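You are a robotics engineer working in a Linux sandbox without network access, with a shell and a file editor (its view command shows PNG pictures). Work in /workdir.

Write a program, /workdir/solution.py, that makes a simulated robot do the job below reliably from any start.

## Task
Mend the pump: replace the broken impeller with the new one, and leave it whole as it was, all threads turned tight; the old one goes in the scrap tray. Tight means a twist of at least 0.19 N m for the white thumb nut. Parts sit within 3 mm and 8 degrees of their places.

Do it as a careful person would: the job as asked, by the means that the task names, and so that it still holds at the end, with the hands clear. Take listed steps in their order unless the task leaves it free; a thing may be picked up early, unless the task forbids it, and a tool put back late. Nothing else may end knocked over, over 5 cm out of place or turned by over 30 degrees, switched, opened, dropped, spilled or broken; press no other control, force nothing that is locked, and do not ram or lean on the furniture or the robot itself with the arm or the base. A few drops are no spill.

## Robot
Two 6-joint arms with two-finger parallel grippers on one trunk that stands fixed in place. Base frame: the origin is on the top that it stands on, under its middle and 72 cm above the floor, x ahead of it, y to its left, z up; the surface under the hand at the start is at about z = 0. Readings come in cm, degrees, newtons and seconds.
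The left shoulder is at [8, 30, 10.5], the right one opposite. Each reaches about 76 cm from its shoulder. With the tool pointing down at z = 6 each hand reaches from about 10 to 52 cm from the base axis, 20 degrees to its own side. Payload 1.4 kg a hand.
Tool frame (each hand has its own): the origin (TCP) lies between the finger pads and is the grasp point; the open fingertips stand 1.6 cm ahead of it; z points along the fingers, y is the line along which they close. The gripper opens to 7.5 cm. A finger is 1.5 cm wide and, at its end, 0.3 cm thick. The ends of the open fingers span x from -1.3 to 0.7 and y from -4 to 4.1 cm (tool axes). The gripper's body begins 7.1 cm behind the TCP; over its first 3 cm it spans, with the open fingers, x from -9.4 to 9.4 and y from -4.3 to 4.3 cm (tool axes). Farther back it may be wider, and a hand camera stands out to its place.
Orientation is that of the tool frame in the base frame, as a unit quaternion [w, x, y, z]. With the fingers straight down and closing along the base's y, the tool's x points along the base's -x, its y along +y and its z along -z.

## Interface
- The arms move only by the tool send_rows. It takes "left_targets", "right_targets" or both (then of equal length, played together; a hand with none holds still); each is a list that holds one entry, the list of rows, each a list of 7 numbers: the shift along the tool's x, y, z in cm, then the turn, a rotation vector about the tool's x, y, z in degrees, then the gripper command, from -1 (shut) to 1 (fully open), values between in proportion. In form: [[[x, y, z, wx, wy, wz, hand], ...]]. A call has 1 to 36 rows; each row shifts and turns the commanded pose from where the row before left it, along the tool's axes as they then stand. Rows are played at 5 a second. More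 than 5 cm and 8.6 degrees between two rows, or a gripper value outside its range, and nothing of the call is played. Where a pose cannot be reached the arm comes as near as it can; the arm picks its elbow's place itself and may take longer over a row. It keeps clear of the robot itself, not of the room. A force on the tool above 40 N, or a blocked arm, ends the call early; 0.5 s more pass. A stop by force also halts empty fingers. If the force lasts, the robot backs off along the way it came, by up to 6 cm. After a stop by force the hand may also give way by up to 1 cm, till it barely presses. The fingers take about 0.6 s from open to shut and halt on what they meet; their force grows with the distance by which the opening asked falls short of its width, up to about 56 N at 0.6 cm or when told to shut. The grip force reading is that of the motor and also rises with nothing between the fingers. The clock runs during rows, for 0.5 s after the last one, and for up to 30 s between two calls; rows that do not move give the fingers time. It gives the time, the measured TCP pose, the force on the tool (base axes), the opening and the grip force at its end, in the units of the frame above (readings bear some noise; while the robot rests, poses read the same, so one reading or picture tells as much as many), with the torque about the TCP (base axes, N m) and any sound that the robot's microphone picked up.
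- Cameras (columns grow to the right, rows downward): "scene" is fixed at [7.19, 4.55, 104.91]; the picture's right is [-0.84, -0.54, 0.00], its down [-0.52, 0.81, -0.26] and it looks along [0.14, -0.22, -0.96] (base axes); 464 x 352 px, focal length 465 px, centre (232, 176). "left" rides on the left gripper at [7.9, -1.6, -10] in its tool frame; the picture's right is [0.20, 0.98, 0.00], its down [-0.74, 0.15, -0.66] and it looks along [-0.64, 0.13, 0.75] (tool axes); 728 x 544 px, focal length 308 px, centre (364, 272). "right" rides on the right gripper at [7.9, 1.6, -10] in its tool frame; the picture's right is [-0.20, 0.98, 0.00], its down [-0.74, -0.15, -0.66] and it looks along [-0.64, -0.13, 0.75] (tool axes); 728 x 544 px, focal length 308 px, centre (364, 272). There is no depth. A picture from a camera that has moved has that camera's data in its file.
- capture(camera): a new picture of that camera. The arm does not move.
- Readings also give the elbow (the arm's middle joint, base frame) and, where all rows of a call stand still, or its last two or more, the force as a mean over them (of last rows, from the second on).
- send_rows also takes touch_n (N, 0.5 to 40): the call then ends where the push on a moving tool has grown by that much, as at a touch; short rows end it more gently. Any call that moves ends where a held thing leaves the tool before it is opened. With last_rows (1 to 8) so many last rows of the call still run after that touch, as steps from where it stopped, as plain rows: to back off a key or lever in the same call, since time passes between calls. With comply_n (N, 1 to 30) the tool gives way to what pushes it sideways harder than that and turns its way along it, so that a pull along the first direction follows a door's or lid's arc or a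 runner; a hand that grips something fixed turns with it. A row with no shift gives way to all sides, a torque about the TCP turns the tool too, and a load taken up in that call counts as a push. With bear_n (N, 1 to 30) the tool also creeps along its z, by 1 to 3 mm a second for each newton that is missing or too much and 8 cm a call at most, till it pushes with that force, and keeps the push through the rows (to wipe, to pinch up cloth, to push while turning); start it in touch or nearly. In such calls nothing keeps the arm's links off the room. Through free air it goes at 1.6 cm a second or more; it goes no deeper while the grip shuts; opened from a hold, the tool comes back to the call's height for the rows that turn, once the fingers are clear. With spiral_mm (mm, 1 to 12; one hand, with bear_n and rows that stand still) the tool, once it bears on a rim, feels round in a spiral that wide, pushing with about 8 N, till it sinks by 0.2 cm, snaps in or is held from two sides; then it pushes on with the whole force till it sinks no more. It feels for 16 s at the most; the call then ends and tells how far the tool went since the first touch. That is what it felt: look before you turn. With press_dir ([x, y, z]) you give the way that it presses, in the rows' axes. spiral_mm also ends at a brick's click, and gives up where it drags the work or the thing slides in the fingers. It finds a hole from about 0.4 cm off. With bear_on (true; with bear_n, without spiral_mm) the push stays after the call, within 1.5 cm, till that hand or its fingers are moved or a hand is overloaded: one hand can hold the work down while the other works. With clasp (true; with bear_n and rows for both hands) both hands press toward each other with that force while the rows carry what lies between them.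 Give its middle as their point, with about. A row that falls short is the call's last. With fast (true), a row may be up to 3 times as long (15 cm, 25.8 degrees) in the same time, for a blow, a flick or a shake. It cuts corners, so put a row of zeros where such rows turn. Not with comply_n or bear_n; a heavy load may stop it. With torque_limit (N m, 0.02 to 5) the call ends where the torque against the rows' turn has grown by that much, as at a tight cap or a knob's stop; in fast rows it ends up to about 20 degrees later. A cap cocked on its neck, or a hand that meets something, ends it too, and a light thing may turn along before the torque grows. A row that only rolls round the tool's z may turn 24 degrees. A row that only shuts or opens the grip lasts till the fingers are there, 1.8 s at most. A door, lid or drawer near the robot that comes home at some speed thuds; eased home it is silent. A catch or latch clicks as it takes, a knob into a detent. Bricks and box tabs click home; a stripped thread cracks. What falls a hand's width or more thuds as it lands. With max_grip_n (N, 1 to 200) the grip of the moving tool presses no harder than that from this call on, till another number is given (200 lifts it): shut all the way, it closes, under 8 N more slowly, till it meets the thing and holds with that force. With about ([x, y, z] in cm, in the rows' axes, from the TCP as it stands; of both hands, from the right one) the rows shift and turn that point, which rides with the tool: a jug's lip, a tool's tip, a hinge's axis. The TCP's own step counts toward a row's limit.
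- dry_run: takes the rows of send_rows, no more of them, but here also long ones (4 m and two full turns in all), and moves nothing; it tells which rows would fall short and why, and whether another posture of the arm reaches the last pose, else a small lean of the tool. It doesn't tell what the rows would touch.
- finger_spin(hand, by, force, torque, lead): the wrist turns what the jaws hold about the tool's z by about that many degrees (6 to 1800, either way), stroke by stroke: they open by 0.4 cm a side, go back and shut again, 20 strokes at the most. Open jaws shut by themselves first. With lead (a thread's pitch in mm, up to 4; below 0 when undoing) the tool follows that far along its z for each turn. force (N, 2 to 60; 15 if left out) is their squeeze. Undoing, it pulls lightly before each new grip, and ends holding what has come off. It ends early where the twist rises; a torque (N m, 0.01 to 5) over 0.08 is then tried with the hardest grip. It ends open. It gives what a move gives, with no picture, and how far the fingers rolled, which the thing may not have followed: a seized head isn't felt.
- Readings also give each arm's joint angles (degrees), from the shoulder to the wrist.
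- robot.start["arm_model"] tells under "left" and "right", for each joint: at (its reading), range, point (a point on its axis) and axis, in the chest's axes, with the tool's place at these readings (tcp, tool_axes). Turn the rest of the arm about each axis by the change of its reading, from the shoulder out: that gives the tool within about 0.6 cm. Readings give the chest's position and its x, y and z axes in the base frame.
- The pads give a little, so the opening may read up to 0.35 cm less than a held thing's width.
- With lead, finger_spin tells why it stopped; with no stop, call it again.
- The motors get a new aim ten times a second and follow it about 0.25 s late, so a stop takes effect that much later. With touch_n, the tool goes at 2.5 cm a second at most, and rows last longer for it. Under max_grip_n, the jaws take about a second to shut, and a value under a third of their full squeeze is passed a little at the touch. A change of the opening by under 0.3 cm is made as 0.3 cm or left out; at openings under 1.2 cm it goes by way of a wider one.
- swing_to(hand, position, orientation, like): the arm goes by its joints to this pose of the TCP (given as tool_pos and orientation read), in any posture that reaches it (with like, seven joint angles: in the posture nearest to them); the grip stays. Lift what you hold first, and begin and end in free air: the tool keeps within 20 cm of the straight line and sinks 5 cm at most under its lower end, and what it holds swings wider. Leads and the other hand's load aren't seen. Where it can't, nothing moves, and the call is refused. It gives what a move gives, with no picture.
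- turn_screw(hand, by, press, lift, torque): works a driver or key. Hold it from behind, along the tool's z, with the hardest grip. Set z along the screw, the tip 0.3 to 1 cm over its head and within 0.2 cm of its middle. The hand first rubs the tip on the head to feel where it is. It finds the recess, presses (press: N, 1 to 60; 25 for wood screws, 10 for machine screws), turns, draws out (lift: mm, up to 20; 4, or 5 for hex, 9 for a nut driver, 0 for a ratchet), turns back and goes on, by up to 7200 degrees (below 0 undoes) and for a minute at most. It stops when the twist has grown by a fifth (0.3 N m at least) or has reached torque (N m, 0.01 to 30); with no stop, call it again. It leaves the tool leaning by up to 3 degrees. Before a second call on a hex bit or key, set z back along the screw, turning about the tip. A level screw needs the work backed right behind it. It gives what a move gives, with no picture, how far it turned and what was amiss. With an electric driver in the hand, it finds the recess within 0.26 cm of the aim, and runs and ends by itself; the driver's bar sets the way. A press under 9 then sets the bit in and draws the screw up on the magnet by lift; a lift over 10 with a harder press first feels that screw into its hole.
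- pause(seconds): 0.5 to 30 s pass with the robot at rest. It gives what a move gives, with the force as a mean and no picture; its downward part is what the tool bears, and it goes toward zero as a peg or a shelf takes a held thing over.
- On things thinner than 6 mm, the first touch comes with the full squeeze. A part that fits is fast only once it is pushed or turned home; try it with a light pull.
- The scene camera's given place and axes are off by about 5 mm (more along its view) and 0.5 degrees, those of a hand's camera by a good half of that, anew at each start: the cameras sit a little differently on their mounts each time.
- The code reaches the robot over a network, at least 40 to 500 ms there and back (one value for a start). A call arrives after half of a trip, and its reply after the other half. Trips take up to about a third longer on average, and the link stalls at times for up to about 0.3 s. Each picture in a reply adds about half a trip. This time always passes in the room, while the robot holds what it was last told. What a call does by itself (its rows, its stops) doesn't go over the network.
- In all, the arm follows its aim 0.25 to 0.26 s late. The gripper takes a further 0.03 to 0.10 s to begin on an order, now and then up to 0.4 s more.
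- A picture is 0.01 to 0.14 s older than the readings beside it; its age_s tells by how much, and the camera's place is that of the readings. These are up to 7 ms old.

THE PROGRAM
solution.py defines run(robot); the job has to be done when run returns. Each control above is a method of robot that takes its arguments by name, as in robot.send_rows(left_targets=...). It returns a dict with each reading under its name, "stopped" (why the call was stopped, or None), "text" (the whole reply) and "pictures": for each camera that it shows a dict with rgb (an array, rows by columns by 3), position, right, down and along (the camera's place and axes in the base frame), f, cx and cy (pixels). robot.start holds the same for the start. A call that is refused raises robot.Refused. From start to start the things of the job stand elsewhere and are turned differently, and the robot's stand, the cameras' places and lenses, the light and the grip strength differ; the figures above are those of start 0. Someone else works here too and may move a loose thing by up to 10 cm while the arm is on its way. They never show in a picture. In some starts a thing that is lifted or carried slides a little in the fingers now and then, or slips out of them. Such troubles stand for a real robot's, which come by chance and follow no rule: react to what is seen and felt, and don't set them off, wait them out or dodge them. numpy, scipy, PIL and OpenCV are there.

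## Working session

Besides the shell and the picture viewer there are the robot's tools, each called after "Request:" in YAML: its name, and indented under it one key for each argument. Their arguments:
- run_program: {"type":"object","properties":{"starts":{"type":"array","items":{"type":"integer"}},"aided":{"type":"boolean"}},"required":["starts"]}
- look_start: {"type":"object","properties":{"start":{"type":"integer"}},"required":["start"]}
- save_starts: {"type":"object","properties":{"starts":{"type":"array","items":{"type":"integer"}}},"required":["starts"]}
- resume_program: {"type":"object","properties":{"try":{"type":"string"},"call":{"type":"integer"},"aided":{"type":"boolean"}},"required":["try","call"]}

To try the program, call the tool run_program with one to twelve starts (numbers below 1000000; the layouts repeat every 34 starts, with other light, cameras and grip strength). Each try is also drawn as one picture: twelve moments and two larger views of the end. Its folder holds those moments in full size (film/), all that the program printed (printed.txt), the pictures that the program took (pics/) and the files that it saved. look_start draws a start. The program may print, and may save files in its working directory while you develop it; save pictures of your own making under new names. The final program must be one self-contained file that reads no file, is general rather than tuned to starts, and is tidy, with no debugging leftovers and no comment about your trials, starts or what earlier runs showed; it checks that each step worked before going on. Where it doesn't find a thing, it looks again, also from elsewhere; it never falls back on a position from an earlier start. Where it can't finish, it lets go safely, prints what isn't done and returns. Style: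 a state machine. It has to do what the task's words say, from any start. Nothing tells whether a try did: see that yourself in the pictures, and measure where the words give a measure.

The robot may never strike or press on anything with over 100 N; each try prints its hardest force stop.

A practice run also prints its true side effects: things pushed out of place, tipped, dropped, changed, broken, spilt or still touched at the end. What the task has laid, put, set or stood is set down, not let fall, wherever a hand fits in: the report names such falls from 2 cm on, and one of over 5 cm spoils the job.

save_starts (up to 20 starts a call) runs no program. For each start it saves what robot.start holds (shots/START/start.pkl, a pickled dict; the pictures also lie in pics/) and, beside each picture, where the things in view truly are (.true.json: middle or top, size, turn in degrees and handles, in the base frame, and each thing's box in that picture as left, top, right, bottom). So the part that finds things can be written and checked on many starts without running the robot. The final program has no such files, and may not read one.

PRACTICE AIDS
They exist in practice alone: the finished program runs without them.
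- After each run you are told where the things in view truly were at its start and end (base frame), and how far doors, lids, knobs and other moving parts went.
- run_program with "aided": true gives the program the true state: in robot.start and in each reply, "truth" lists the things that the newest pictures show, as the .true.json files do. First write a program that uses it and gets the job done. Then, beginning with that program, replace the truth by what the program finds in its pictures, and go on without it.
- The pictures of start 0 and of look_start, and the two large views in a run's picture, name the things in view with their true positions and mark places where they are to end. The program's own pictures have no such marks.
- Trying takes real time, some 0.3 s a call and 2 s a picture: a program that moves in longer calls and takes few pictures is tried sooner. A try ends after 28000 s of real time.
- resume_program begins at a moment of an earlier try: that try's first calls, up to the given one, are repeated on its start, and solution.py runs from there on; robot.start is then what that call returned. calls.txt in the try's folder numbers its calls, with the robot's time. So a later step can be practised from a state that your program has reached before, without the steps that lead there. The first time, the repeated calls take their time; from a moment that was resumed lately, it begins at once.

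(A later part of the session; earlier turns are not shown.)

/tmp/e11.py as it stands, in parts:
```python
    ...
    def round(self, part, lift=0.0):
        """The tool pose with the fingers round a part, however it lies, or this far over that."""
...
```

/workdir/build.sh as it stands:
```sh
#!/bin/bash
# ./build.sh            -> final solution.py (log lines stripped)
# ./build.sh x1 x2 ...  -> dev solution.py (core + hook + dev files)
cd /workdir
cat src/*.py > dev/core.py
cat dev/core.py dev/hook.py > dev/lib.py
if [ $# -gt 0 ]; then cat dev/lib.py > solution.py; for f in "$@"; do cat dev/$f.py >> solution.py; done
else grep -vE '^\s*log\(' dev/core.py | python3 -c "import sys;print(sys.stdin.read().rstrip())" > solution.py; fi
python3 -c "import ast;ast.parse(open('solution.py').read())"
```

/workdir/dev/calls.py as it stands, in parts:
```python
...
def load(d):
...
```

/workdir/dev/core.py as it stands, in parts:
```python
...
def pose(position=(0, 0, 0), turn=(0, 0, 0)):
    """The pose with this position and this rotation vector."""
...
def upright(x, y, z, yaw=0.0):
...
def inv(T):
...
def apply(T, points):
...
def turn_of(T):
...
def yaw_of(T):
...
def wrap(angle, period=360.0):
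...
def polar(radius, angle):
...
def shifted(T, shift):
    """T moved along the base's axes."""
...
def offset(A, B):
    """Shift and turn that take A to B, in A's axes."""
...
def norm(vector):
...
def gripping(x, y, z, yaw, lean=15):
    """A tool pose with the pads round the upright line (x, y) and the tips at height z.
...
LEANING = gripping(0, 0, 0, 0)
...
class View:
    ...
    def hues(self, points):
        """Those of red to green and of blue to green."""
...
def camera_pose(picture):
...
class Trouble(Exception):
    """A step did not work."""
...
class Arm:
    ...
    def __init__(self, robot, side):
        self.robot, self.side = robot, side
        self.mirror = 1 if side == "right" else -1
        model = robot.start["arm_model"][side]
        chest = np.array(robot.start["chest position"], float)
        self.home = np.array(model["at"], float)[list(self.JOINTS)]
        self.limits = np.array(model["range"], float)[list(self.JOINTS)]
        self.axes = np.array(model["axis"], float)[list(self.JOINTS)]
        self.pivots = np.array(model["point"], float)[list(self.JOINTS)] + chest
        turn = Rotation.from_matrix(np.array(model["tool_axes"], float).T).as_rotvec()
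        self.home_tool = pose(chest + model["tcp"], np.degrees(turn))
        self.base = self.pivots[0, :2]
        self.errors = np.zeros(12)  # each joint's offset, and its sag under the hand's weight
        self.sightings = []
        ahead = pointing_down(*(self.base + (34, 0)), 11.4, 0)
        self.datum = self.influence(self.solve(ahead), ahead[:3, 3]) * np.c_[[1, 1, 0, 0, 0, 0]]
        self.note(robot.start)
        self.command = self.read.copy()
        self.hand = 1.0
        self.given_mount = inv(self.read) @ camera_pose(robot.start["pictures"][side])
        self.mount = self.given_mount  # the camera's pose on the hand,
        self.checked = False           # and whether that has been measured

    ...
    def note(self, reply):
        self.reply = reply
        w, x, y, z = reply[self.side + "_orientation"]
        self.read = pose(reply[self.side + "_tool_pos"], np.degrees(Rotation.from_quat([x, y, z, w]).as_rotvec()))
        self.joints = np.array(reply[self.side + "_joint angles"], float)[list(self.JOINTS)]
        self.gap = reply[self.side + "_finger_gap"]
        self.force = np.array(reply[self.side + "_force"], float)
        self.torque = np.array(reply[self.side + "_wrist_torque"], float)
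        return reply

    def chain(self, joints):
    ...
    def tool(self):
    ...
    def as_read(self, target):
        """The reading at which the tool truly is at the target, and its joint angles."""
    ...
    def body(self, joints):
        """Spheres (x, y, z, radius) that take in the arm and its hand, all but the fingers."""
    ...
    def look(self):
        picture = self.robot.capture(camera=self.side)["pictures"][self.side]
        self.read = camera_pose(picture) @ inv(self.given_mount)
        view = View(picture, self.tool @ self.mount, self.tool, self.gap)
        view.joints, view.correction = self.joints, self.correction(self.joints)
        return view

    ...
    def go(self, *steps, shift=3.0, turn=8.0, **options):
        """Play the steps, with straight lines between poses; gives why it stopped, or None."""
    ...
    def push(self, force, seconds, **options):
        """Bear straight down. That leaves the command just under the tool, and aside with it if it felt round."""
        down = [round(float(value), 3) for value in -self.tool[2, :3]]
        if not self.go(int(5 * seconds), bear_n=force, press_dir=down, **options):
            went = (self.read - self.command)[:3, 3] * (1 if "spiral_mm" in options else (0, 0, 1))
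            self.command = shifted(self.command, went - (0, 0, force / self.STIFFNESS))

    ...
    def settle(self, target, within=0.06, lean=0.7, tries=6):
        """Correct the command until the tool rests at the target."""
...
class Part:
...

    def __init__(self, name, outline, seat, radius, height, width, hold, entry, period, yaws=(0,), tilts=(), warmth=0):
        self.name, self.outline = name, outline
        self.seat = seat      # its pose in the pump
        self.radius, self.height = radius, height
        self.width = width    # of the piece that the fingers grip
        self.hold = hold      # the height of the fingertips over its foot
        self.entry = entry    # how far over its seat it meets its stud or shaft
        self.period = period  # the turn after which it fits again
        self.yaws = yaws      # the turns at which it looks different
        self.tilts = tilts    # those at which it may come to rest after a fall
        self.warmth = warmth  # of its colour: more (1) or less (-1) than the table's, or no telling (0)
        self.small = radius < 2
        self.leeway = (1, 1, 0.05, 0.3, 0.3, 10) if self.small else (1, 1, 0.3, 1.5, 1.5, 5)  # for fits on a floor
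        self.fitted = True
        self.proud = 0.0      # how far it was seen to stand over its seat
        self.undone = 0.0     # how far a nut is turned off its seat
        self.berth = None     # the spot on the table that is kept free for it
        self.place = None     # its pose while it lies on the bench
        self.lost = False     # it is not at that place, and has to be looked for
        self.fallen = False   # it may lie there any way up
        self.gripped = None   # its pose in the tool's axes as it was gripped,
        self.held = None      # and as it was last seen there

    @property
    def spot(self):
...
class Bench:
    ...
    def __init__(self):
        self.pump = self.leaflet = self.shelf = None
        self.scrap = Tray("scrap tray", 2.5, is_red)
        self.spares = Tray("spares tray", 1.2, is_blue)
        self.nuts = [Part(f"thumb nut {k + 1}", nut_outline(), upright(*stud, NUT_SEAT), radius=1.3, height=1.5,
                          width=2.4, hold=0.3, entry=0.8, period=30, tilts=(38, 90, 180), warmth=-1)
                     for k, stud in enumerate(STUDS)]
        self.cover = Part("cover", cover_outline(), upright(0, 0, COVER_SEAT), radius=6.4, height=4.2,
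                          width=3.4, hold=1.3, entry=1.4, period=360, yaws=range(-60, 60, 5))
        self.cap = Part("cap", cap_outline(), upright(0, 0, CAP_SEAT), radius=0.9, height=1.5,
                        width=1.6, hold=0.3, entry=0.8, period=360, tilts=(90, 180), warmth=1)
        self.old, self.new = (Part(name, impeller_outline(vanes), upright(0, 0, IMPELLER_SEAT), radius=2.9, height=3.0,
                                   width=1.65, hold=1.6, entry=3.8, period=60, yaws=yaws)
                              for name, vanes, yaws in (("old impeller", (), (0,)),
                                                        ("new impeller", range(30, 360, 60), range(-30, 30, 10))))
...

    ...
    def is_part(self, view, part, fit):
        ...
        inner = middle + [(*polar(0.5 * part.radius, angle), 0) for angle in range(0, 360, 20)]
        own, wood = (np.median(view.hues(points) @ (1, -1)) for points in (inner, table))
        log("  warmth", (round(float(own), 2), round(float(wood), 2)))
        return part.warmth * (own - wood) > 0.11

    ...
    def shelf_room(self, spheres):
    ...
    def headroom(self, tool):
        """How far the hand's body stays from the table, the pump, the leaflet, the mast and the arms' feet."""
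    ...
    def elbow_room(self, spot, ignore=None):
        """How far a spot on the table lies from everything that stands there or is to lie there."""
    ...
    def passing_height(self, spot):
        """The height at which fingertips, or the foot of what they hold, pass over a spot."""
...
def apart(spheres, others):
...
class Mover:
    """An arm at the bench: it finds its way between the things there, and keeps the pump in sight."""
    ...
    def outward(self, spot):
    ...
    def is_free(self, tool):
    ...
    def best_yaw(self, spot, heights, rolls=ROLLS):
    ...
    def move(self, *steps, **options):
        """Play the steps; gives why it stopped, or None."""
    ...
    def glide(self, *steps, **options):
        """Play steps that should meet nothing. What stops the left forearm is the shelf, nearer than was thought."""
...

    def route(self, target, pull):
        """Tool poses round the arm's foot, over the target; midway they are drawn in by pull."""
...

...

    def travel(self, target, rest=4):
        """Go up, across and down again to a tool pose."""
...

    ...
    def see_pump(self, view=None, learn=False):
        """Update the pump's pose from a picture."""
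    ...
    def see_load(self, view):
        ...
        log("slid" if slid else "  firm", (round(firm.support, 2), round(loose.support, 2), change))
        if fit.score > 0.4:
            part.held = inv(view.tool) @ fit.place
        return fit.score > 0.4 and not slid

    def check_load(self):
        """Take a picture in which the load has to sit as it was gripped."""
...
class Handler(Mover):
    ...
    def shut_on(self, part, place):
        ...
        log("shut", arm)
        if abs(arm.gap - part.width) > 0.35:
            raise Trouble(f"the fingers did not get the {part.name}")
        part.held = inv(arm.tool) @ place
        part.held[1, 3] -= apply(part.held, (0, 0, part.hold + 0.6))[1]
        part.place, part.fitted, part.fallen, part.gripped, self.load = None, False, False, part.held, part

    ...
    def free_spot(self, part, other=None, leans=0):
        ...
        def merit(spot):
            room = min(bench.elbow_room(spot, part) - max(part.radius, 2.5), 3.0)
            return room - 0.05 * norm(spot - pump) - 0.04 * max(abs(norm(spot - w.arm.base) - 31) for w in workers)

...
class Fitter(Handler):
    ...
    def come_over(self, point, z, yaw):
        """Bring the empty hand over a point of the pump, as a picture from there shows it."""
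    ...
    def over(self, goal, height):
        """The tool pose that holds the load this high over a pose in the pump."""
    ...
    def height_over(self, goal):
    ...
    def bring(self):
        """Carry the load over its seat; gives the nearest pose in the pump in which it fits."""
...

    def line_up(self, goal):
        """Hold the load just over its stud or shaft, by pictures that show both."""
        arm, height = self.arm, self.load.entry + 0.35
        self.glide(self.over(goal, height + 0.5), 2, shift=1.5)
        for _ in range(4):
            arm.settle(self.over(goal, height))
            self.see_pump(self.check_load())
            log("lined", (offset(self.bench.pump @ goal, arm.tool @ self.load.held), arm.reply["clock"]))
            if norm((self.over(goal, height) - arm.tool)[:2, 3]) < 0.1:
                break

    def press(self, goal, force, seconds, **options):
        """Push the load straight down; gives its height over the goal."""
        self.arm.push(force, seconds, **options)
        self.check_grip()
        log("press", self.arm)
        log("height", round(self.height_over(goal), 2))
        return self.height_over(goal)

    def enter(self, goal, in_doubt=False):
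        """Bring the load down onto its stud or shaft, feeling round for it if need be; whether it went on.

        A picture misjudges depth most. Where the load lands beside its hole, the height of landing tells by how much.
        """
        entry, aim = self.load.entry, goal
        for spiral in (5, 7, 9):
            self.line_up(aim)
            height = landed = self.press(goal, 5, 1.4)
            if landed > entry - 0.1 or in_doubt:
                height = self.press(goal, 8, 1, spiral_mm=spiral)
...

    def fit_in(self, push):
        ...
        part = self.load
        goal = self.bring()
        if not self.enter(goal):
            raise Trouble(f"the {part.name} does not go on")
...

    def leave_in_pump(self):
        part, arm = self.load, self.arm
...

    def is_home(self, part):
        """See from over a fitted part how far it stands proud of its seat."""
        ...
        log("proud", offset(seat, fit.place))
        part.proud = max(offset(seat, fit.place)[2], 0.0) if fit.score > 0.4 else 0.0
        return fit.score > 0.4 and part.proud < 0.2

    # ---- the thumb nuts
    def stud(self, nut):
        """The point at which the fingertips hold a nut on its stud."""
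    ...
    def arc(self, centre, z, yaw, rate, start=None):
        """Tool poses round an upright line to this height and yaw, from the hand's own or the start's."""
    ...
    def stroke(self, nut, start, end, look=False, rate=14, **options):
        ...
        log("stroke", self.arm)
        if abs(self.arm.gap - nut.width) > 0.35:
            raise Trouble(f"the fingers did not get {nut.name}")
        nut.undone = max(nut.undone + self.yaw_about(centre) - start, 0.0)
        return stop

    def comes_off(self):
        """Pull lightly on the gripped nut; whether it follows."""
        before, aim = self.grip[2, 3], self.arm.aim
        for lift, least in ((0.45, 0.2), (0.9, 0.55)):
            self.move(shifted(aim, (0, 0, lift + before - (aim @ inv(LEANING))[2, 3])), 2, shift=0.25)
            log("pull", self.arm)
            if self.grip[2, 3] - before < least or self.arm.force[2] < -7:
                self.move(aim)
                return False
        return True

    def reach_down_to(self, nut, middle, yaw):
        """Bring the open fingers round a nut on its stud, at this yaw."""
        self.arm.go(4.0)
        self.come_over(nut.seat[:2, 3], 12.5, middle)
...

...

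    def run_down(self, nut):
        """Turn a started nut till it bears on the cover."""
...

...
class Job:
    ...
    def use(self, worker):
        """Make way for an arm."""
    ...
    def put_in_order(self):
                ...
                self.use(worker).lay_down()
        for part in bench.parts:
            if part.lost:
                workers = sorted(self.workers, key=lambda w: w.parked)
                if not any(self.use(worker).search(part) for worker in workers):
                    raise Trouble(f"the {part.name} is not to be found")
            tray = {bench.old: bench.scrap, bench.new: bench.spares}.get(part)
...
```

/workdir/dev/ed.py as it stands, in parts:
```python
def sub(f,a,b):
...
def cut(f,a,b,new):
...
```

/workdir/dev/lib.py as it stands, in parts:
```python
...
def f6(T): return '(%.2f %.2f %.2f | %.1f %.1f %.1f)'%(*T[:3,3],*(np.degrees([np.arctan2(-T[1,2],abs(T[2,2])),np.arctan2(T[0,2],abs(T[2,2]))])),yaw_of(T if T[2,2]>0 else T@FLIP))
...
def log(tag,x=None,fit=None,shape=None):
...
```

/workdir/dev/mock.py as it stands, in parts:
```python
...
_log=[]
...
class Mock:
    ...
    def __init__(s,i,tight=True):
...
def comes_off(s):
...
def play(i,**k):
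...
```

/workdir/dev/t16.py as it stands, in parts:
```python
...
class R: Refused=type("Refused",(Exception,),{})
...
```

```bash
cd /workdir && cat dev/ed.py && cat > /tmp/e.py <<'E'
import sys; sys.path.insert(0,'dev')
from ed import *
# --- arm
sub('d_arm','''        self.read = camera_pose(picture) @ inv(self.given_mount)
        view = View''','''        view = View''')
sub('d_arm','''        self.note(robot.start)
''','''        self.heard = ""
        self.note(robot.start)
''')
sub('d_arm','''        self.torque = np.array(reply[self.side + "_wrist_torque"], float)
''','''        self.torque = np.array(reply[self.side + "_wrist_torque"], float)
        self.heard += str(reply.get("heard", ""))
''')
sub('d_arm','''        down = [round(float(value), 3) for value in -self.tool[2, :3]]
''','''        here, under = (self.as_read(shifted(self.tool, (0, 0, z)))[0] for z in (0, -1))
        down = [round(float(value), 3) for value in offset(here, under)[:3]]
''')
# --- bench
sub('e_bench','''        self.warmth = warmth  # of its colour: more (1) or less (-1) than the table's, or no telling (0)
''','''        self.warmth = warmth  # by how much its colour is warmer or colder than the table's, at the least
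''')
sub('e_bench','''        self.proud = 0.0      # how far it was seen to stand over its seat
''','''        self.missed = False   # the fingers or the camera did not find it there
        self.proud = 0.0      # how far it was seen to stand over its seat
''')
sub('e_bench','''        self.held = None      # and as it was last seen there
''','''        self.held = None      # and as it was last seen there
        self.misjudged = 0.0  # how much higher it sits in the fingers than pictures show
''')
sub('e_bench',"tilts=(38, 90, 180), warmth=-1)","tilts=(38, 90, 180), warmth=-0.3)")
sub('e_bench',"tilts=(90, 180), warmth=1)","tilts=(90, 180), warmth=0.5)")
sub('e_bench','''        own, wood = (np.median(view.hues(points) @ (1, -1)) for points in (inner, table))
''','''        own, wood = np.median(view.hues(inner) @ (1, -1)), np.percentile(view.hues(table) @ (1, -1), 75)
''')
sub('e_bench','''        return part.warmth * (own - wood) > 0.11''','''        return (own - wood) / part.warmth > 1''')
# --- routes
cut('f1_mover','    def route(self, target, pull):','    def travel(self','''    def route(self, ends, pull, sway, lateness):
        """Tool poses round the arm's foot, from one end (radius, bearing, roll, height) to the other.

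        Midway they are drawn in by pull and swung forward by sway; the wrist rolls early or late.
        """
        change = ends[1] - ends[0]
        length = np.hypot(abs(change[0]) + 2 * pull, np.radians(abs(change[1]) + 2 * sway) * ends[0][0])
        path = []
        for t in np.linspace(0, 1, int(max(length / 2.5, abs(change[1] + change[2]) / 12)) + 2):
            radius, out, roll, z = ends[0] + change * (t, t, t ** lateness, t)
            out -= np.clip(out, -sway, sway) * np.sin(np.pi * t)
            spot = self.arm.base + polar(radius - pull * np.sin(np.pi * t), out)
            path.append(gripping(*spot, max(z, self.bench.passing_height(spot) + self.hang), out + roll))
        return path

    def best_route(self, target):
        """The plainest route over a tool pose that is free, or else the one that is most nearly so."""
        ends, routes = [], []
        for grip in (self.grip, target @ inv(LEANING)):
            spot, out = grip[:2, 3], self.outward(grip[:3, 3])
            rolls = wrap(yaw_of(grip) - out) * np.linspace(1, 0, 7)
            yaw = self.best_yaw(spot, [self.bench.passing_height(spot) + self.hang], rolls)
            ends.append(np.array([norm(spot - self.arm.base), out, rolls[0] if yaw is None else yaw - out, grip[2, 3]]))
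        for sway, lateness, pull in product((0, 20), (1, 0.5, 2), (0, 4, 8)):
            route = self.route(ends, pull, sway, lateness)
            routes.append((sum(not self.is_free(tool) for tool in route[1:-1]), route))
            if not routes[-1][0]:
                break
        log("route", (len(routes), min(blocked for blocked, _ in routes), ends)) if len(routes) > 1 else None
        return min(routes, key=lambda option: option[0])[1]

''')
sub('f1_mover','''        if fit.score > 0.4:
            part.held = inv(view.tool) @ fit.place
''','''        if fit.score > 0.4:
            sight = apply(fit.place, part.outline.middle) - view.eye
            part.held = inv(view.tool) @ shifted(fit.place, sight / sight[2] * part.misjudged)
''')
# --- handler
sub('f2_handler','''        if abs(arm.gap - part.width) > 0.35:
            raise Trouble(f"the fingers did not get the {part.name}")
        part.held = inv(arm.tool) @ place
''','''        part.missed, part.misjudged = abs(arm.gap - part.width) > 0.35, 0.0
        if part.missed:
            raise Trouble(f"the fingers did not get the {part.name}")
        part.held = inv(arm.tool) @ place
''')
# --- fitter
cut('f3_fitter','    def line_up(self, goal):','    def press(self','''    def line_up(self, goal):
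        """Hold the load over its stud or shaft, by pictures that show both, and lower it till they meet."""
        arm, entry = self.arm, self.load.entry
        self.glide(self.over(goal, entry + 1.1), 2, shift=1.5)
        for _ in range(3):
            arm.settle(self.over(goal, entry + 0.8), 0.1)
            self.see_pump(self.check_load())
            log("lined", (offset(self.bench.pump @ goal, arm.tool @ self.load.held), arm.reply["clock"]))
            error = self.over(goal, entry) @ inv(arm.tool)
            if norm((error @ arm.tool - arm.tool)[:2, 3]) < 0.3 and norm(turn_of(error)) < 1.0:
                break
        self.sink(goal, entry + 0.35)
        self.see_pump(self.check_load())
        log("lined", (offset(self.bench.pump @ goal, arm.tool @ self.load.held), arm.reply["clock"]))
        self.sink(goal, entry - 0.2)
        log("sunk", (offset(self.bench.pump @ goal, arm.tool @ self.load.held), arm.force))

    def sink(self, goal, height):
        """Lower the load in small steps, each of which also steers it back over the goal."""
        arm = self.arm
        for _ in range(8):
            *aside, rise = (self.over(goal, height) - arm.tool)[:3, 3]
            if norm(aside) > 1.2:
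                raise Trouble(f"the {self.load.name} is no longer over its place")
            if rise > -0.08 or (arm.force[2] > 6 and rise < 0 and self.height_over(goal) < self.load.entry + 0.2):
                break
            self.move(shifted(arm.aim, (*(0.7 * np.array(aside)), -0.17 if norm(aside) < 0.2 else -0.05)), 2)

''')
cut('f3_fitter','    def enter(self, goal','    def leave_in_pump','''    def enter(self, goal, holds=lambda: True):
        """Bring the load down onto its stud or shaft, feeling round for it if need be; whether it went on, and holds.

        A picture misjudges depth most. Where the load lands beside its hole, the height of landing tells by how much.
        """
        part = self.load
        self.line_up(goal)
        height = landed = self.press(goal, 5, 1.4)
        if landed > part.inside:
            height = self.press(goal, 8, 1, spiral_mm=6)
        if height < max(part.inside, landed - 0.18) and holds():
            return True
        part.misjudged += np.clip(part.entry - landed, -0.3, 0.3)
        self.move(shifted(self.arm.aim, (0, 0, 0.9)), 2, shift=0.3)
        return False

    def fit_in(self, push):
        """Put the load on its shaft or studs and push it home. The cap has to be heard to snap in."""
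        part, goal = self.load, self.bring()
        self.arm.heard = ""

        def is_down():
            return "snap" in self.arm.heard if part is self.bench.cap else self.height_over(goal) < 0.4

        if not any(self.enter(goal) for _ in range(4)):
            raise Trouble(f"the {part.name} does not go on")
        self.press(goal, push, 1.5 + 0.6 * self.height_over(goal))
        if not is_down():
            self.press(goal, min(push + 6, 30), 1, spiral_mm=4)
        if not is_down():
            raise Trouble(f"the {part.name} does not go home")
        self.leave_in_pump()

''')
sub('f3_fitter','''        part.proud = max(offset(seat, fit.place)[2], 0.0) if fit.score > 0.4 else 0.0
        return fit.score > 0.4 and part.proud < 0.2
''','''        part.missed = fit.score < 0.45
        part.proud = 0.0 if part.missed else max(offset(seat, fit.place)[2], 0.0)
        return not part.missed and part.proud < 0.2

    def look_at_seat(self, part):
        """See whether a part that was missed is in the pump after all; if not, it is lost."""
        spot = (self.bench.pump @ part.seat)[:2, 3]
        yaw = self.best_yaw(spot, [self.bench.ceiling])
        self.arm.go(7.5)
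        self.come_over(part.seat[:2, 3], self.bench.ceiling, self.outward(spot) if yaw is None else yaw)
        self.is_home(part)
        if part.missed:
            part.place, part.fitted, part.lost, part.fallen = self.bench.pump @ part.seat, False, True, True
''')
sub('f3_fitter','''        if abs(self.arm.gap - nut.width) > 0.35:
            raise Trouble(f"the fingers did not get {nut.name}")
''','''        nut.missed = abs(self.arm.gap - nut.width) > 0.35
        if nut.missed:
            raise Trouble(f"the fingers did not get {nut.name}")
''')
cut('f3_fitter','    def comes_off(self):','    def reach_down_to','''    def comes_off(self):
        """Pull on the gripped nut, a little more each time; whether it follows."""
        before, aim = self.grip[2, 3], self.arm.aim
        for lift in (0.45, 0.7, 0.95, 1.2, 1.45):
            self.move(shifted(aim, (0, 0, lift + before - (aim @ inv(LEANING))[2, 3])), 2, shift=0.25)
            log("pull", self.arm)
            if self.arm.force[2] < -6:
                break
            if self.grip[2, 3] - before > 0.55:
                return True
        self.move(aim)
        return False

''')
cut('f3_fitter','        self.bring()\n        for attempt in range(4):','    def run_down','''
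        def holds():
            axis = pose((arm.tool @ nut.held)[:3, 3])
            turns = [upright(0, 0, self.PITCH * angle / 360 - 0.1, angle)
                     for angle in np.linspace(0, end - start, int((start - end) / 12) + 1)]
            self.move(*(axis @ turn @ inv(axis) @ arm.aim for turn in turns), 1, turn=24)
            log("started", arm)
            return not self.comes_off()

        self.bring()
        for _ in range(4):
            self.glide(*self.arc(self.stud(nut), 10.8, start, 14), 2, turn=24)
            facing = yaw_of(arm.tool @ nut.held) - yaw_of(self.bench.pump)
            if self.enter(nut.seat @ upright(0, 0, 0, facing), holds):
                nut.fitted, nut.berth, nut.undone, self.load = True, None, self.THREAD + end - start, None
                return
        raise Trouble(f"{nut.name} does not take its thread")

''')
sub('e_bench','''    def __init__(self, name, outline, seat, radius, height, width, hold, entry, period, yaws=(0,), tilts=(), warmth=0):''','''    def __init__(self, name, outline, seat, radius, height, width, hold, entry, inside, period, yaws=(0,), tilts=(), warmth=0):''')
sub('e_bench','''        self.entry = entry    # how far over its seat it meets its stud or shaft
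''','''        self.entry = entry    # how far over its seat it meets its stud or shaft,
        self.inside = inside  # and under which height it counts as on it
''')
sub('e_bench',"hold=0.3, entry=0.8, period=30,","hold=0.3, entry=0.8, inside=0.7, period=30,")
sub('e_bench',"entry=1.4, period=360","entry=1.4, inside=1.1, period=360")
sub('e_bench',"entry=0.8, period=360","entry=0.8, inside=0.5, period=360")
sub('e_bench',"entry=3.8, period=60","entry=3.8, inside=3.5, period=60")
sub('g_job','''        for part in bench.parts:
            if part.lost:
''','''        for part in bench.parts:
            if part.fitted and part.missed and part not in self.done:
                self.use(self.main).look_at_seat(part)
            if part.lost:
''')
E
python3 /tmp/e.py && ./build.sh xa && cat dev/mock.py; grep -h "height" runs/026_start*/log.txt | wc -l; for d in runs/02[26]_start*; do awk '/^== /{s=$2} / height /{if(s=="fit_cover"||s=="fit_new_impeller") printf "%s:%s ", substr(s,5,3), $3}' $d/log.txt; echo; done
```

```text
def sub(f,a,b):
    f='/workdir/src/'+f+'.py' if '/' not in f else f
    s=open(f).read(); assert s.count(a)==1,(f,s.count(a),a); open(f,'w').write(s.replace(a,b))
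def cut(f,a,b,new):
    f='/workdir/src/'+f+'.py' if '/' not in f else f
    s=open(f).read(); assert s.count(a)==1,(f,s.count(a),a); i=s.index(a); j=s.index(b,i+1) if b else len(s); open(f,'w').write(s[:i]+new+s[j:])
"""Offline control-flow check: perfect arm, perfect vision, crude contacts. usage: mock.py layouts..."""
import sys,os,io,time,traceback,contextlib
from t16 import *
import lib
lib.KEEP[0]=False; lib.checkpoint=lambda *a,**k:None
_log=[]
def mlog(tag,x=None,*a):
    if isinstance(x,Exception) and not isinstance(x,Trouble): traceback.print_exc()
    _log.append((tag,x.state.__name__ if type(x).__name__=='Job' else ''))
lib.log=mlog
class Mock:
    Refused=type("Refused",(Exception,),{})
    def __init__(s,i,tight=True):
        s.start=mk(i).start; s.r=dict(s.start); s.t=0; s.n=0; s.tight=tight; s.held=False; s.notes=[]; s.minapart=99; s.minshelf=99
    def bind(s,job):
        s.job=job; s.W={w.arm.side:w for w in job.workers}; s.T={k:w.arm.read.copy() for k,w in s.W.items()}; s.J={k:w.arm.joints.copy() for k,w in s.W.items()}
    def capture(s,camera):
        p=dict(s.start['pictures'][camera]); s.t+=0.6; s.n+=1
        if camera!='scene':
            C=s.T[camera]@s.W[camera].arm.given_mount; p.update(position=C[:3,3],right=C[:3,0],down=C[:3,1],along=C[:3,2])
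        return dict(s.r,pictures={camera:p})
    def send_rows(s,**k):
        side='left' if 'left_targets' in k else 'right'; rows=k[side+'_targets'][0]; w=s.W[side]; a=w.arm; b=s.job.bench; T=s.T[side]; s.n+=1
        assert 1<=len(rows)<=36; m=3 if k.get('fast') else 1; stop=None; r={x:v for x,v in s.r.items() if 'out of reach' not in x}; gap=r[side+'_finger_gap']
        tq=0; F=np.zeros(3)
        for row in rows:
            if norm(row[:3])>5*m or norm(row[3:6])>8.6*m: raise s.Refused('row too long')
            N=T@pose(row[:3],row[3:6]); j=a.solve(N); s.t+=0.2
            if j is None or np.minimum(j-a.limits[:,0],a.limits[:,1]-j).min()<0: r['out of reach']=1; s.notes.append(f'OOR {s.job.state.__name__} {side} {f6(N)} {j}'); break
            up=(N-T)[2,3]; P=w.load
            if P and k.get('touch_n') and up<0 and P.lowest(N@P.held)<b.floor((N@P.held)[:2,3]): stop='touch'; break
            T=N; s.J[side]=j; o=s.W['left' if side=='right' else 'right']
            if b.shelf is not None and not w.arm.chain(j)[0][2,2]>-0.6: 
                sr=b.shelf_room(a.body(j))
                if sr<s.minshelf: s.minshelf=sr; s.where=[f.name for f in traceback.extract_stack()[-7:-3]]+[f6(T),int(np.argmin(np.linalg.norm(np.maximum(b.shelf-a.body(j)[:,:3],0),axis=1)-a.body(j)[:,3]))]
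            s.minapart=min(s.minapart,apart(a.body(j),o.arm.body(s.J[o.arm.side])))
            want=(row[6]+1)*3.75
            near=[p for p in b.parts if p is P or (p.fitted or p.place is not None) and norm(apply(b.pump@p.seat if p.fitted else p.place,(0,0,p.hold))-(T@inv(LEANING))[:3,3])<1.2] if b.pump is not None else []
            gap=max([want]+[p.width for p in near])
            for nut in b.nuts:
                if nut in near and nut.fitted and gap<2.5:
                    nut._u=getattr(nut,'_u',0)-row[5]*(-1)*(-1) if False else getattr(nut,'_u',0)+turn_of(T@inv(T@inv(pose(row[:3],row[3:6]))))[2]
                    tq=0.07+0.0135*max(-nut._u,0)
                    if k.get('torque_limit') and tq>k['torque_limit']: stop='torque'; nut._u=0
            if stop: break
        if k.get('bear_n'):
            if w.load:
                P=w.load; h=(T@P.held)[2,3]-P.seat[2,3]-b.pump[2,3]-(0.6 if P in b.nuts else 0); T=shifted(T,(0,0,-h)); P._u=2160-120
            s.J[side]=a.solve(T)
        s.T[side]=T
        if k.get('bear_n'): s.T[side]=shifted(T,(0,0,-k['bear_n']/26))
        if w.load is b.cap and s.tight:
            lift=(T@b.cap.held)[2,3]-9.5
            if s.held and lift*26>24: s.tight=False
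            else: F[2]=-min(26*lift,19.5+s.held*9); T=shifted(T,(0,0,F[2]/26))
        if w.folded and b.pump is not None:
            tip=apply(T,(0,0,1.6)); depth=RIM-tip[2] if norm(tip[:2]-b.pump[:2,3])<9 else 0
            if depth>0: F[2]=3.5*depth; T=shifted(T,(0,0,depth))
            s.held=F[2]>10
        r[side+'_force']=F; q=Rotation.from_matrix(T[:3,:3]).as_quat(); ja=np.zeros(7); ja[list(a.JOINTS)]=s.J[side]; s.t+=0.8
        r.update({side+'_tool_pos':T[:3,3],side+'_orientation':[q[3],*q[:3]],side+'_joint angles':ja,side+'_finger_gap':gap,side+'_wrist_torque':[0,0,tq],'stopped':stop,'clock':s.t,'text':''})
        s.r=r; return r
good=lambda place:Fit(place,100,.9,.9)
View.find=lambda s,o,prior,*a,**k:good(prior)
View.locate=lambda s,o,prior,*a,**k:good(prior)
Bench.is_part=lambda *a:True
def comes_off(s):
    n=min(s.bench.nuts,key=lambda n:norm(s.stud(n)-s.grip[:3,3])); return getattr(n,'_u',0)>=2160
Fitter.comes_off=comes_off
def play(i,**k):
    R=Mock(i,**k); J=Job(R); R.bind(J); v,T=shot(i); b=J.bench
    def fp(view): b.pump=T['drain pump body']; return True
    def fl(view): b.leaflet=T['pump leaflet']@upright(0,0,0,90)@upright(-9.65,0,0); return True
    def ft(tray,n):
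        def f(view): tray.place=upright(*T[n][:2,3],0,yaw_of(T[n])); return R.n>1 or i%2 or tray is b.spares
        return f
    b.find_pump,b.find_leaflet,b.scrap.find,b.spares.find=fp,fl,ft(b.scrap,'scrap tray'),ft(b.spares,'blue spares tray')
    out=io.StringIO(); t=time.time()
    try:
        with contextlib.redirect_stdout(out): J.run()
    except Exception: traceback.print_exc()
    print(i,f'sim {R.t:.0f}s calls {R.n} cpu {time.time()-t:.0f}s apart {R.minapart:.1f} shelf {R.minshelf:.1f}',out.getvalue().replace('\n',' | ')[:400],R.notes[:2],R.where if R.minshelf<2.3 else "",flush=True)
if __name__=='__main__':
    for i in map(int,sys.argv[1:]): play(i)
85
new:3.29 new:0.07 cov:1.38 cov:-0.05 cov:-0.05 

new:2.94 new:-0.01 cov:1.34 cov:-0.03 cov:-0.08 

new:3.35 new:0.16 cov:1.37 cov:-0.05 cov:-0.07 

new:3.13 new:-0.04 
new:2.96 new:-0.05 cov:0.7 cov:-0.15 
new:3.8 new:0.06 new:0.03 cov:1.4 cov:0.03 cov:-0.01 
new:3.21 new:-0.1 cov:0.85 cov:-0.14 
new:3.02 new:-0.12 cov:1.48 cov:0.81 cov:0.77 cov:0.76 cov:0.68 cov:0.05 

new:3.68 new:3.65 new:-0.09 cov:0.7 cov:-0.03 

new:2.95 new:-0.08 cov:1.5 cov:0.05 cov:-0.0 
new:2.89 new:-0.06 cov:1.41 cov:-0.09 cov:-0.12 

new:2.71 new:-0.02 
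new:3.21 new:0.07 cov:0.78 cov:-0.0 

new:3.06 new:-0.01 
new:3.08 new:-0.04 cov:0.73 cov:-0.08 
new:2.99 new:-0.19 cov:1.39 cov:0.03 cov:0.01 
new:3.36 new:0.43 new:-0.22 cov:1.17 cov:-0.06 
```

```bash
cd /workdir && cat > /tmp/e.py <<'E'
import sys; sys.path.insert(0,'dev')
from ed import *
sub('f3_fitter',"if rise > -0.08 or (arm.force[2] > 6 and rise < 0 and self.height_over(goal) < self.load.entry + 0.2):","if rise > -0.08 or arm.force[2] > 7:")
sub('dev/mock.py',"        r[side+'_force']=F;","        r['heard']='snap' if k.get('bear_n',0)>20 else ''\n        r[side+'_force']=F;")
sub('dev/mock.py',"    _log.append((tag,","    if tag=='route': ROUTES.append((x[0],x[1])+((np.round(x[2]).tolist(),) if x[1] else ()))\n    _log.append((tag,")
sub('dev/mock.py',"_log=[]\n","_log=[]; ROUTES=[]\n")
sub('dev/mock.py',"""R.where if R.minshelf<2.3 else "",flush=True)""","""R.where if R.minshelf<2.3 else "",[r[0] for r in ROUTES],[r for r in ROUTES if r[1]][:3],flush=True); ROUTES.clear()""")
E
python3 /tmp/e.py && ./build.sh xa && (timeout 560 python3 dev/mock.py $(seq 0 16) > /tmp/m1.txt 2>&1 & timeout 560 python3 dev/mock.py $(seq 17 33) > /tmp/m2.txt 2>&1; wait; cat /tmp/m1.txt /tmp/m2.txt | cut -c1-420)
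```

```text
0 sim 1044s calls 439 cpu 18s apart 2.3 shelf 3.0 The pump is mended. |  []  [] []
1 sim 1124s calls 475 cpu 18s apart 2.6 shelf 1.9 The pump is mended. |  [] ['use', 'park', 'stand_by', 'glide', '(30.14 24.12 14.50 | 0.6 0.3 -0.5)', 10] [] []
2 sim 1175s calls 508 cpu 24s apart 2.6 shelf 3.3 The pump is mended. |  []  [10, 7, 4, 10] []
3 sim 1107s calls 462 cpu 18s apart 2.3 shelf 2.1 The pump is mended. |  [] ['use', 'park', 'stand_by', 'glide', '(30.10 24.06 14.50 | 0.7 0.3 -0.6)', 9] [] []
4 sim 1073s calls 452 cpu 26s apart 2.6 shelf 3.3 The pump is mended. |  []  [] []
5 sim 1141s calls 479 cpu 16s apart 2.6 shelf 2.1 The pump is mended. |  [] ['use', 'park', 'stand_by', 'glide', '(30.09 24.14 14.50 | 0.5 0.2 -0.3)', 10] [4] []
6 sim 1133s calls 478 cpu 16s apart 2.3 shelf 1.2 The pump is mended. |  [] ['use', 'park', 'stand_by', 'glide', '(30.16 24.13 14.50 | 0.6 0.5 -0.5)', 10] [2, 13, 4, 4] []
7 sim 1046s calls 437 cpu 14s apart 2.4 shelf 3.0 The pump is mended. |  []  [] []
8 sim 1066s calls 451 cpu 21s apart 3.3 shelf 2.7 The pump is mended. |  []  [] []
9 sim 1131s calls 472 cpu 14s apart 2.8 shelf 0.7 The pump is mended. |  [] ['use', 'park', 'stand_by', 'glide', '(30.08 24.12 14.50 | 0.5 0.2 -0.5)', 10] [13, 18] [(18, 1, [[30.0, 63.0, 0.0, 13.0], [41.0, 82.0, -80.0, 3.0]])]
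10 sim 1111s calls 464 cpu 15s apart 2.4 shelf 1.0 The pump is mended. |  [] ['use', 'park', 'stand_by', 'glide', '(30.15 24.13 14.50 | 0.6 0.3 -0.5)', 9] [] []
11 sim 1040s calls 437 cpu 14s apart 2.2 shelf 2.2 The pump is mended. |  [] ['fit_in', 'bring', 'travel', 'glide', '(23.83 12.61 9.54 | -14.7 3.4 77.4)', 14] [] []
12 sim 1105s calls 463 cpu 14s apart 2.6 shelf 2.2 The pump is mended. |  [] ['lay_down', 'hold_over', 'travel', 'glide', '(24.53 13.54 9.48 | -2.4 14.8 9.0)', 12] [] []
13 sim 1105s calls 461 cpu 16s apart 2.5 shelf 2.7 The pump is mended. |  []  [] []
14 sim 1109s calls 464 cpu 16s apart 2.5 shelf 2.2 The pump is mended. |  [] ['use', 'park', 'stand_by', 'glide', '(30.13 24.08 14.50 | 0.7 0.3 -0.6)', 9] [] []
15 sim 1068s calls 450 cpu 23s apart 2.3 shelf 3.7 The pump is mended. |  []  [] []
16 sim 1110s calls 463 cpu 16s apart 3.2 shelf 2.4 The pump is mended. |  []  [] []
17 sim 1065s calls 449 cpu 25s apart 3.3 shelf 2.3 The pump is mended. |  []  [] []
18 sim 1125s calls 474 cpu 18s apart 2.8 shelf 3.6 The pump is mended. |  []  [] []
19 sim 1097s calls 461 cpu 18s apart 3.0 shelf 3.2 The pump is mended. |  []  [] []
20 sim 1108s calls 463 cpu 18s apart 2.5 shelf 3.5 The pump is mended. |  []  [3, 2, 18] [(18, 1, [[37.0, 81.0, 90.0, 3.0], [33.0, 76.0, 78.0, 15.0]])]
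21 sim 1106s calls 462 cpu 18s apart 2.6 shelf 2.9 The pump is mended. |  []  [] []
22 sim 1147s calls 481 cpu 18s apart 2.3 shelf 2.1 The pump is mended. |  [] ['use', 'park', 'stand_by', 'glide', '(39.95 29.59 14.50 | 0.5 0.5 0.5)', 14] [18, 13, 18, 18, 18] [(18, 1, [[30.0, 76.0, 0.0, 14.0], [41.0, 82.0, -80.0, 3.0]]), (18, 1, [[34.0, 61.0, -6.0, 11.0], [41.0, 82.0, -80.0, 3.0]]), (18, 1, [[41.0, 82.0, -80.0, 2.0], [30.0, 76.0, -13.0, 14.0]])]
23 sim 1104s calls 461 cpu 16s apart 2.4 shelf 3.2 The pump is mended. |  []  [] []
24 sim 1109s calls 464 cpu 16s apart 2.3 shelf 1.8 The pump is mended. |  [] ['use', 'park', 'stand_by', 'glide', '(30.10 24.15 14.50 | 0.5 0.3 -0.7)', 10] [] []
25 sim 1095s calls 461 cpu 14s apart 2.5 shelf 3.1 The pump is mended. |  []  [] []
26 sim 1057s calls 448 cpu 21s apart 1.8 shelf 3.6 The pump is mended. |  []  [] []
27 sim 1109s calls 462 cpu 15s apart 2.4 shelf 1.4 The pump is mended. |  [] ['use', 'park', 'stand_by', 'glide', '(30.10 24.17 14.50 | 0.5 0.3 -0.6)', 10] [] []
28 sim 1115s calls 464 cpu 17s apart 2.5 shelf 2.5 The pump is mended. |  []  [3, 3] []
29 sim 1113s calls 462 cpu 16s apart 2.7 shelf 1.6 The pump is mended. |  [] ['use', 'park', 'stand_by', 'glide', '(30.07 24.14 14.50 | 0.6 0.2 -0.3)', 10] [18, 18, 18, 18, 18] [(18, 1, [[33.0, 51.0, 0.0, 14.0], [38.0, 81.0, -100.0, 3.0]]), (18, 1, [[38.0, 81.0, -100.0, 3.0], [32.0, 67.0, 0.0, 12.0]]), (18, 1, [[29.0, 58.0, 0.0, 13.0], [38.0, 81.0, -100.0, 3.0]])]
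30 sim 1061s calls 449 cpu 21s apart 3.3 shelf 2.9 The pump is mended. |  []  [] []
31 sim 1106s calls 462 cpu 16s apart 2.4 shelf 1.7 The pump is mended. |  [] ['use', 'park', 'stand_by', 'glide', '(30.11 24.19 14.50 | 0.5 0.3 -0.3)', 10] [] []
32 sim 1109s calls 467 cpu 16s apart 2.4 shelf 2.3 The pump is mended. |  []  [] []
33 sim 1049s calls 441 cpu 14s apart 2.1 shelf 2.9 The pump is mended. |  []  [] []
```

```bash
cd /workdir && cat > dev/t58.py <<'E'
import sys
from mock import *
old=Mover.best_route
def br(s,t):
    r=old(s,t)
    for T in r:
        if not s.is_free(T):
            j=s.arm.as_read(T)[1]
            print('   ',s.load and s.load.name,f6(T),'head',round(s.bench.headroom(T),1),'joints',j, j is not None and (round(s.bench.shelf_room(s.arm.body(j)),1),round(apart(s.arm.body(j),s.other.waiting),1)),file=sys.stderr)
    return r
Mover.best_route=br
for i in map(int,sys.argv[1:]): play(i)
E
python3 dev/t58.py 29 22 9 20 2>&1 | cut -c1-200
```

```text
    thumb nut 1 (13.97 6.84 14.24 | -0.2 15.0 0.7) head 0.9 joints [ 77.91  23.07  71.46  82.07 104.62  76.78] (18.6, 10.0)
    None (14.85 6.87 14.44 | -0.5 15.0 1.8) head 1.0 joints [ 76.62  23.52  70.4   82.07 104.47  74.31] (18.2, 10.5)
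    None (15.45 6.59 15.18 | 3.0 14.7 -11.3) head 3.6 joints [ 75.6   24.62  66.99  87.52 104.98  86.74] (18.2, 8.8)
    thumb nut 1 (13.72 6.94 14.11 | -1.7 14.9 6.4) head -0.2 joints [ 78.28  22.61  72.38  80.21 104.23  71.23] (18.7, 10.3)
    thumb nut 1 (13.72 6.94 14.11 | -1.7 14.9 6.4) head -0.2 joints [ 78.28  22.61  72.38  80.21 104.23  71.23] (18.7, 10.3)
29 sim 1113s calls 462 cpu 18s apart 2.7 shelf 1.6 The pump is mended. |  [] ['use', 'park', 'stand_by', 'glide', '(30.07 24.14 14.50 | 0.6 0.2 -0.3)', 10] [18, 18, 18, 18, 18] [(18, 1, [[33.0, 51.0, 
    thumb nut 2 (15.72 9.10 15.50 | -0.7 15.0 2.8) head 3.2 joints [ 76.08  30.53  57.53  87.55 104.36  72.75] (20.2, 7.4)
    None (13.86 9.27 14.93 | -2.8 14.8 10.5) head 1.3 joints [ 78.7   28.8   61.48  84.01 103.91  67.51] (20.8, 7.8)
    thumb nut 2 (14.90 9.45 15.49 | -3.9 14.5 14.7) head 1.6 joints [ 77.29  29.84  58.61  84.48 103.28  61.76] (20.2, 8.7)
    thumb nut 2 (14.90 9.45 15.49 | -3.9 14.5 14.7) head 1.6 joints [ 77.29  29.84  58.61  84.48 103.28  61.76] (20.2, 8.7)
22 sim 1147s calls 481 cpu 20s apart 2.3 shelf 2.1 The pump is mended. |  [] ['use', 'park', 'stand_by', 'glide', '(39.95 29.59 14.50 | 0.5 0.5 0.5)', 14] [18, 13, 18, 18, 18] [(18, 1, [[30.0, 76.0, 0
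    None (15.78 9.22 14.95 | -0.4 15.0 1.6) head 3.5 joints [ 76.04  30.59  58.71  86.58 104.44  73.92] (15.0, 9.2)
9 sim 1131s calls 472 cpu 18s apart 2.8 shelf 0.7 The pump is mended. |  [] ['use', 'park', 'stand_by', 'glide', '(30.08 24.12 14.50 | 0.5 0.2 -0.5)', 10] [13, 18] [(18, 1, [[30.0, 63.0, 0.0, 13.0], [
    new impeller (13.74 3.07 16.10 | -5.4 -14.1 159.4) head 3.4 joints [ 76.73  15.17  77.81  85.04  75.12 -82.43] (17.5, 14.0)
20 sim 1108s calls 463 cpu 18s apart 2.5 shelf 3.5 The pump is mended. |  []  [3, 2, 18] [(18, 1, [[37.0, 81.0, 90.0, 3.0], [33.0, 76.0, 78.0, 15.0]])]
```

```bash
cd /workdir && cat > /tmp/e.py <<'E'
import sys; sys.path.insert(0,'dev')
from ed import *
sub('f2_handler',"""            room = min(bench.elbow_room(spot, part) - max(part.radius, 2.5), 3.0)
""","""            room = min(bench.elbow_room(spot, part) - max(part.radius, 2.5), 3.0) - 0.5 * max(16 - spot[0], 0)
""")
E
python3 /tmp/e.py && ./build.sh xa && (timeout 560 python3 dev/mock.py 2 5 6 9 4 > /tmp/m1.txt 2>&1 & timeout 560 python3 dev/mock.py 20 22 28 29 33 > /tmp/m2.txt 2>&1; wait; cat /tmp/m1.txt /tmp/m2.txt | sed "s/\['use.*glide//" | cut -c1-420)
```

```text
2 sim 1179s calls 509 cpu 23s apart 2.6 shelf 3.3 The pump is mended. |  []  [7, 4] []
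5 sim 1141s calls 479 cpu 17s apart 2.6 shelf 2.1 The pump is mended. |  [] ', '(30.09 24.14 14.50 | 0.5 0.2 -0.3)', 10] [4] []
6 sim 1129s calls 478 cpu 17s apart 2.3 shelf 1.2 The pump is mended. |  [] ', '(30.16 24.13 14.50 | 0.6 0.5 -0.5)', 10] [] []
9 sim 1135s calls 473 cpu 18s apart 2.8 shelf 0.7 The pump is mended. |  [] ', '(30.08 24.12 14.50 | 0.5 0.2 -0.5)', 10] [] []
4 sim 1077s calls 452 cpu 28s apart 2.6 shelf 3.3 The pump is mended. |  []  [] []
20 sim 1108s calls 463 cpu 17s apart 2.5 shelf 3.5 The pump is mended. |  []  [] []
22 sim 1142s calls 481 cpu 17s apart 2.3 shelf 2.1 The pump is mended. |  [] ', '(39.95 29.59 14.50 | 0.5 0.5 0.5)', 14] [] []
28 sim 1115s calls 464 cpu 19s apart 2.5 shelf 2.5 The pump is mended. |  []  [] []
29 sim 1114s calls 462 cpu 18s apart 2.7 shelf 1.6 The pump is mended. |  [] ', '(30.07 24.14 14.50 | 0.6 0.2 -0.3)', 10] [] []
33 sim 1049s calls 441 cpu 16s apart 2.1 shelf 2.9 The pump is mended. |  []  [] []
```

```bash
cd /workdir && ./build.sh xa && rm -rf old/src_run029 && cp -r src old/src_run029 && df -h /workdir | tail -1
```

```text
/dev/vda        252G  9.7G   72G  12% /
```

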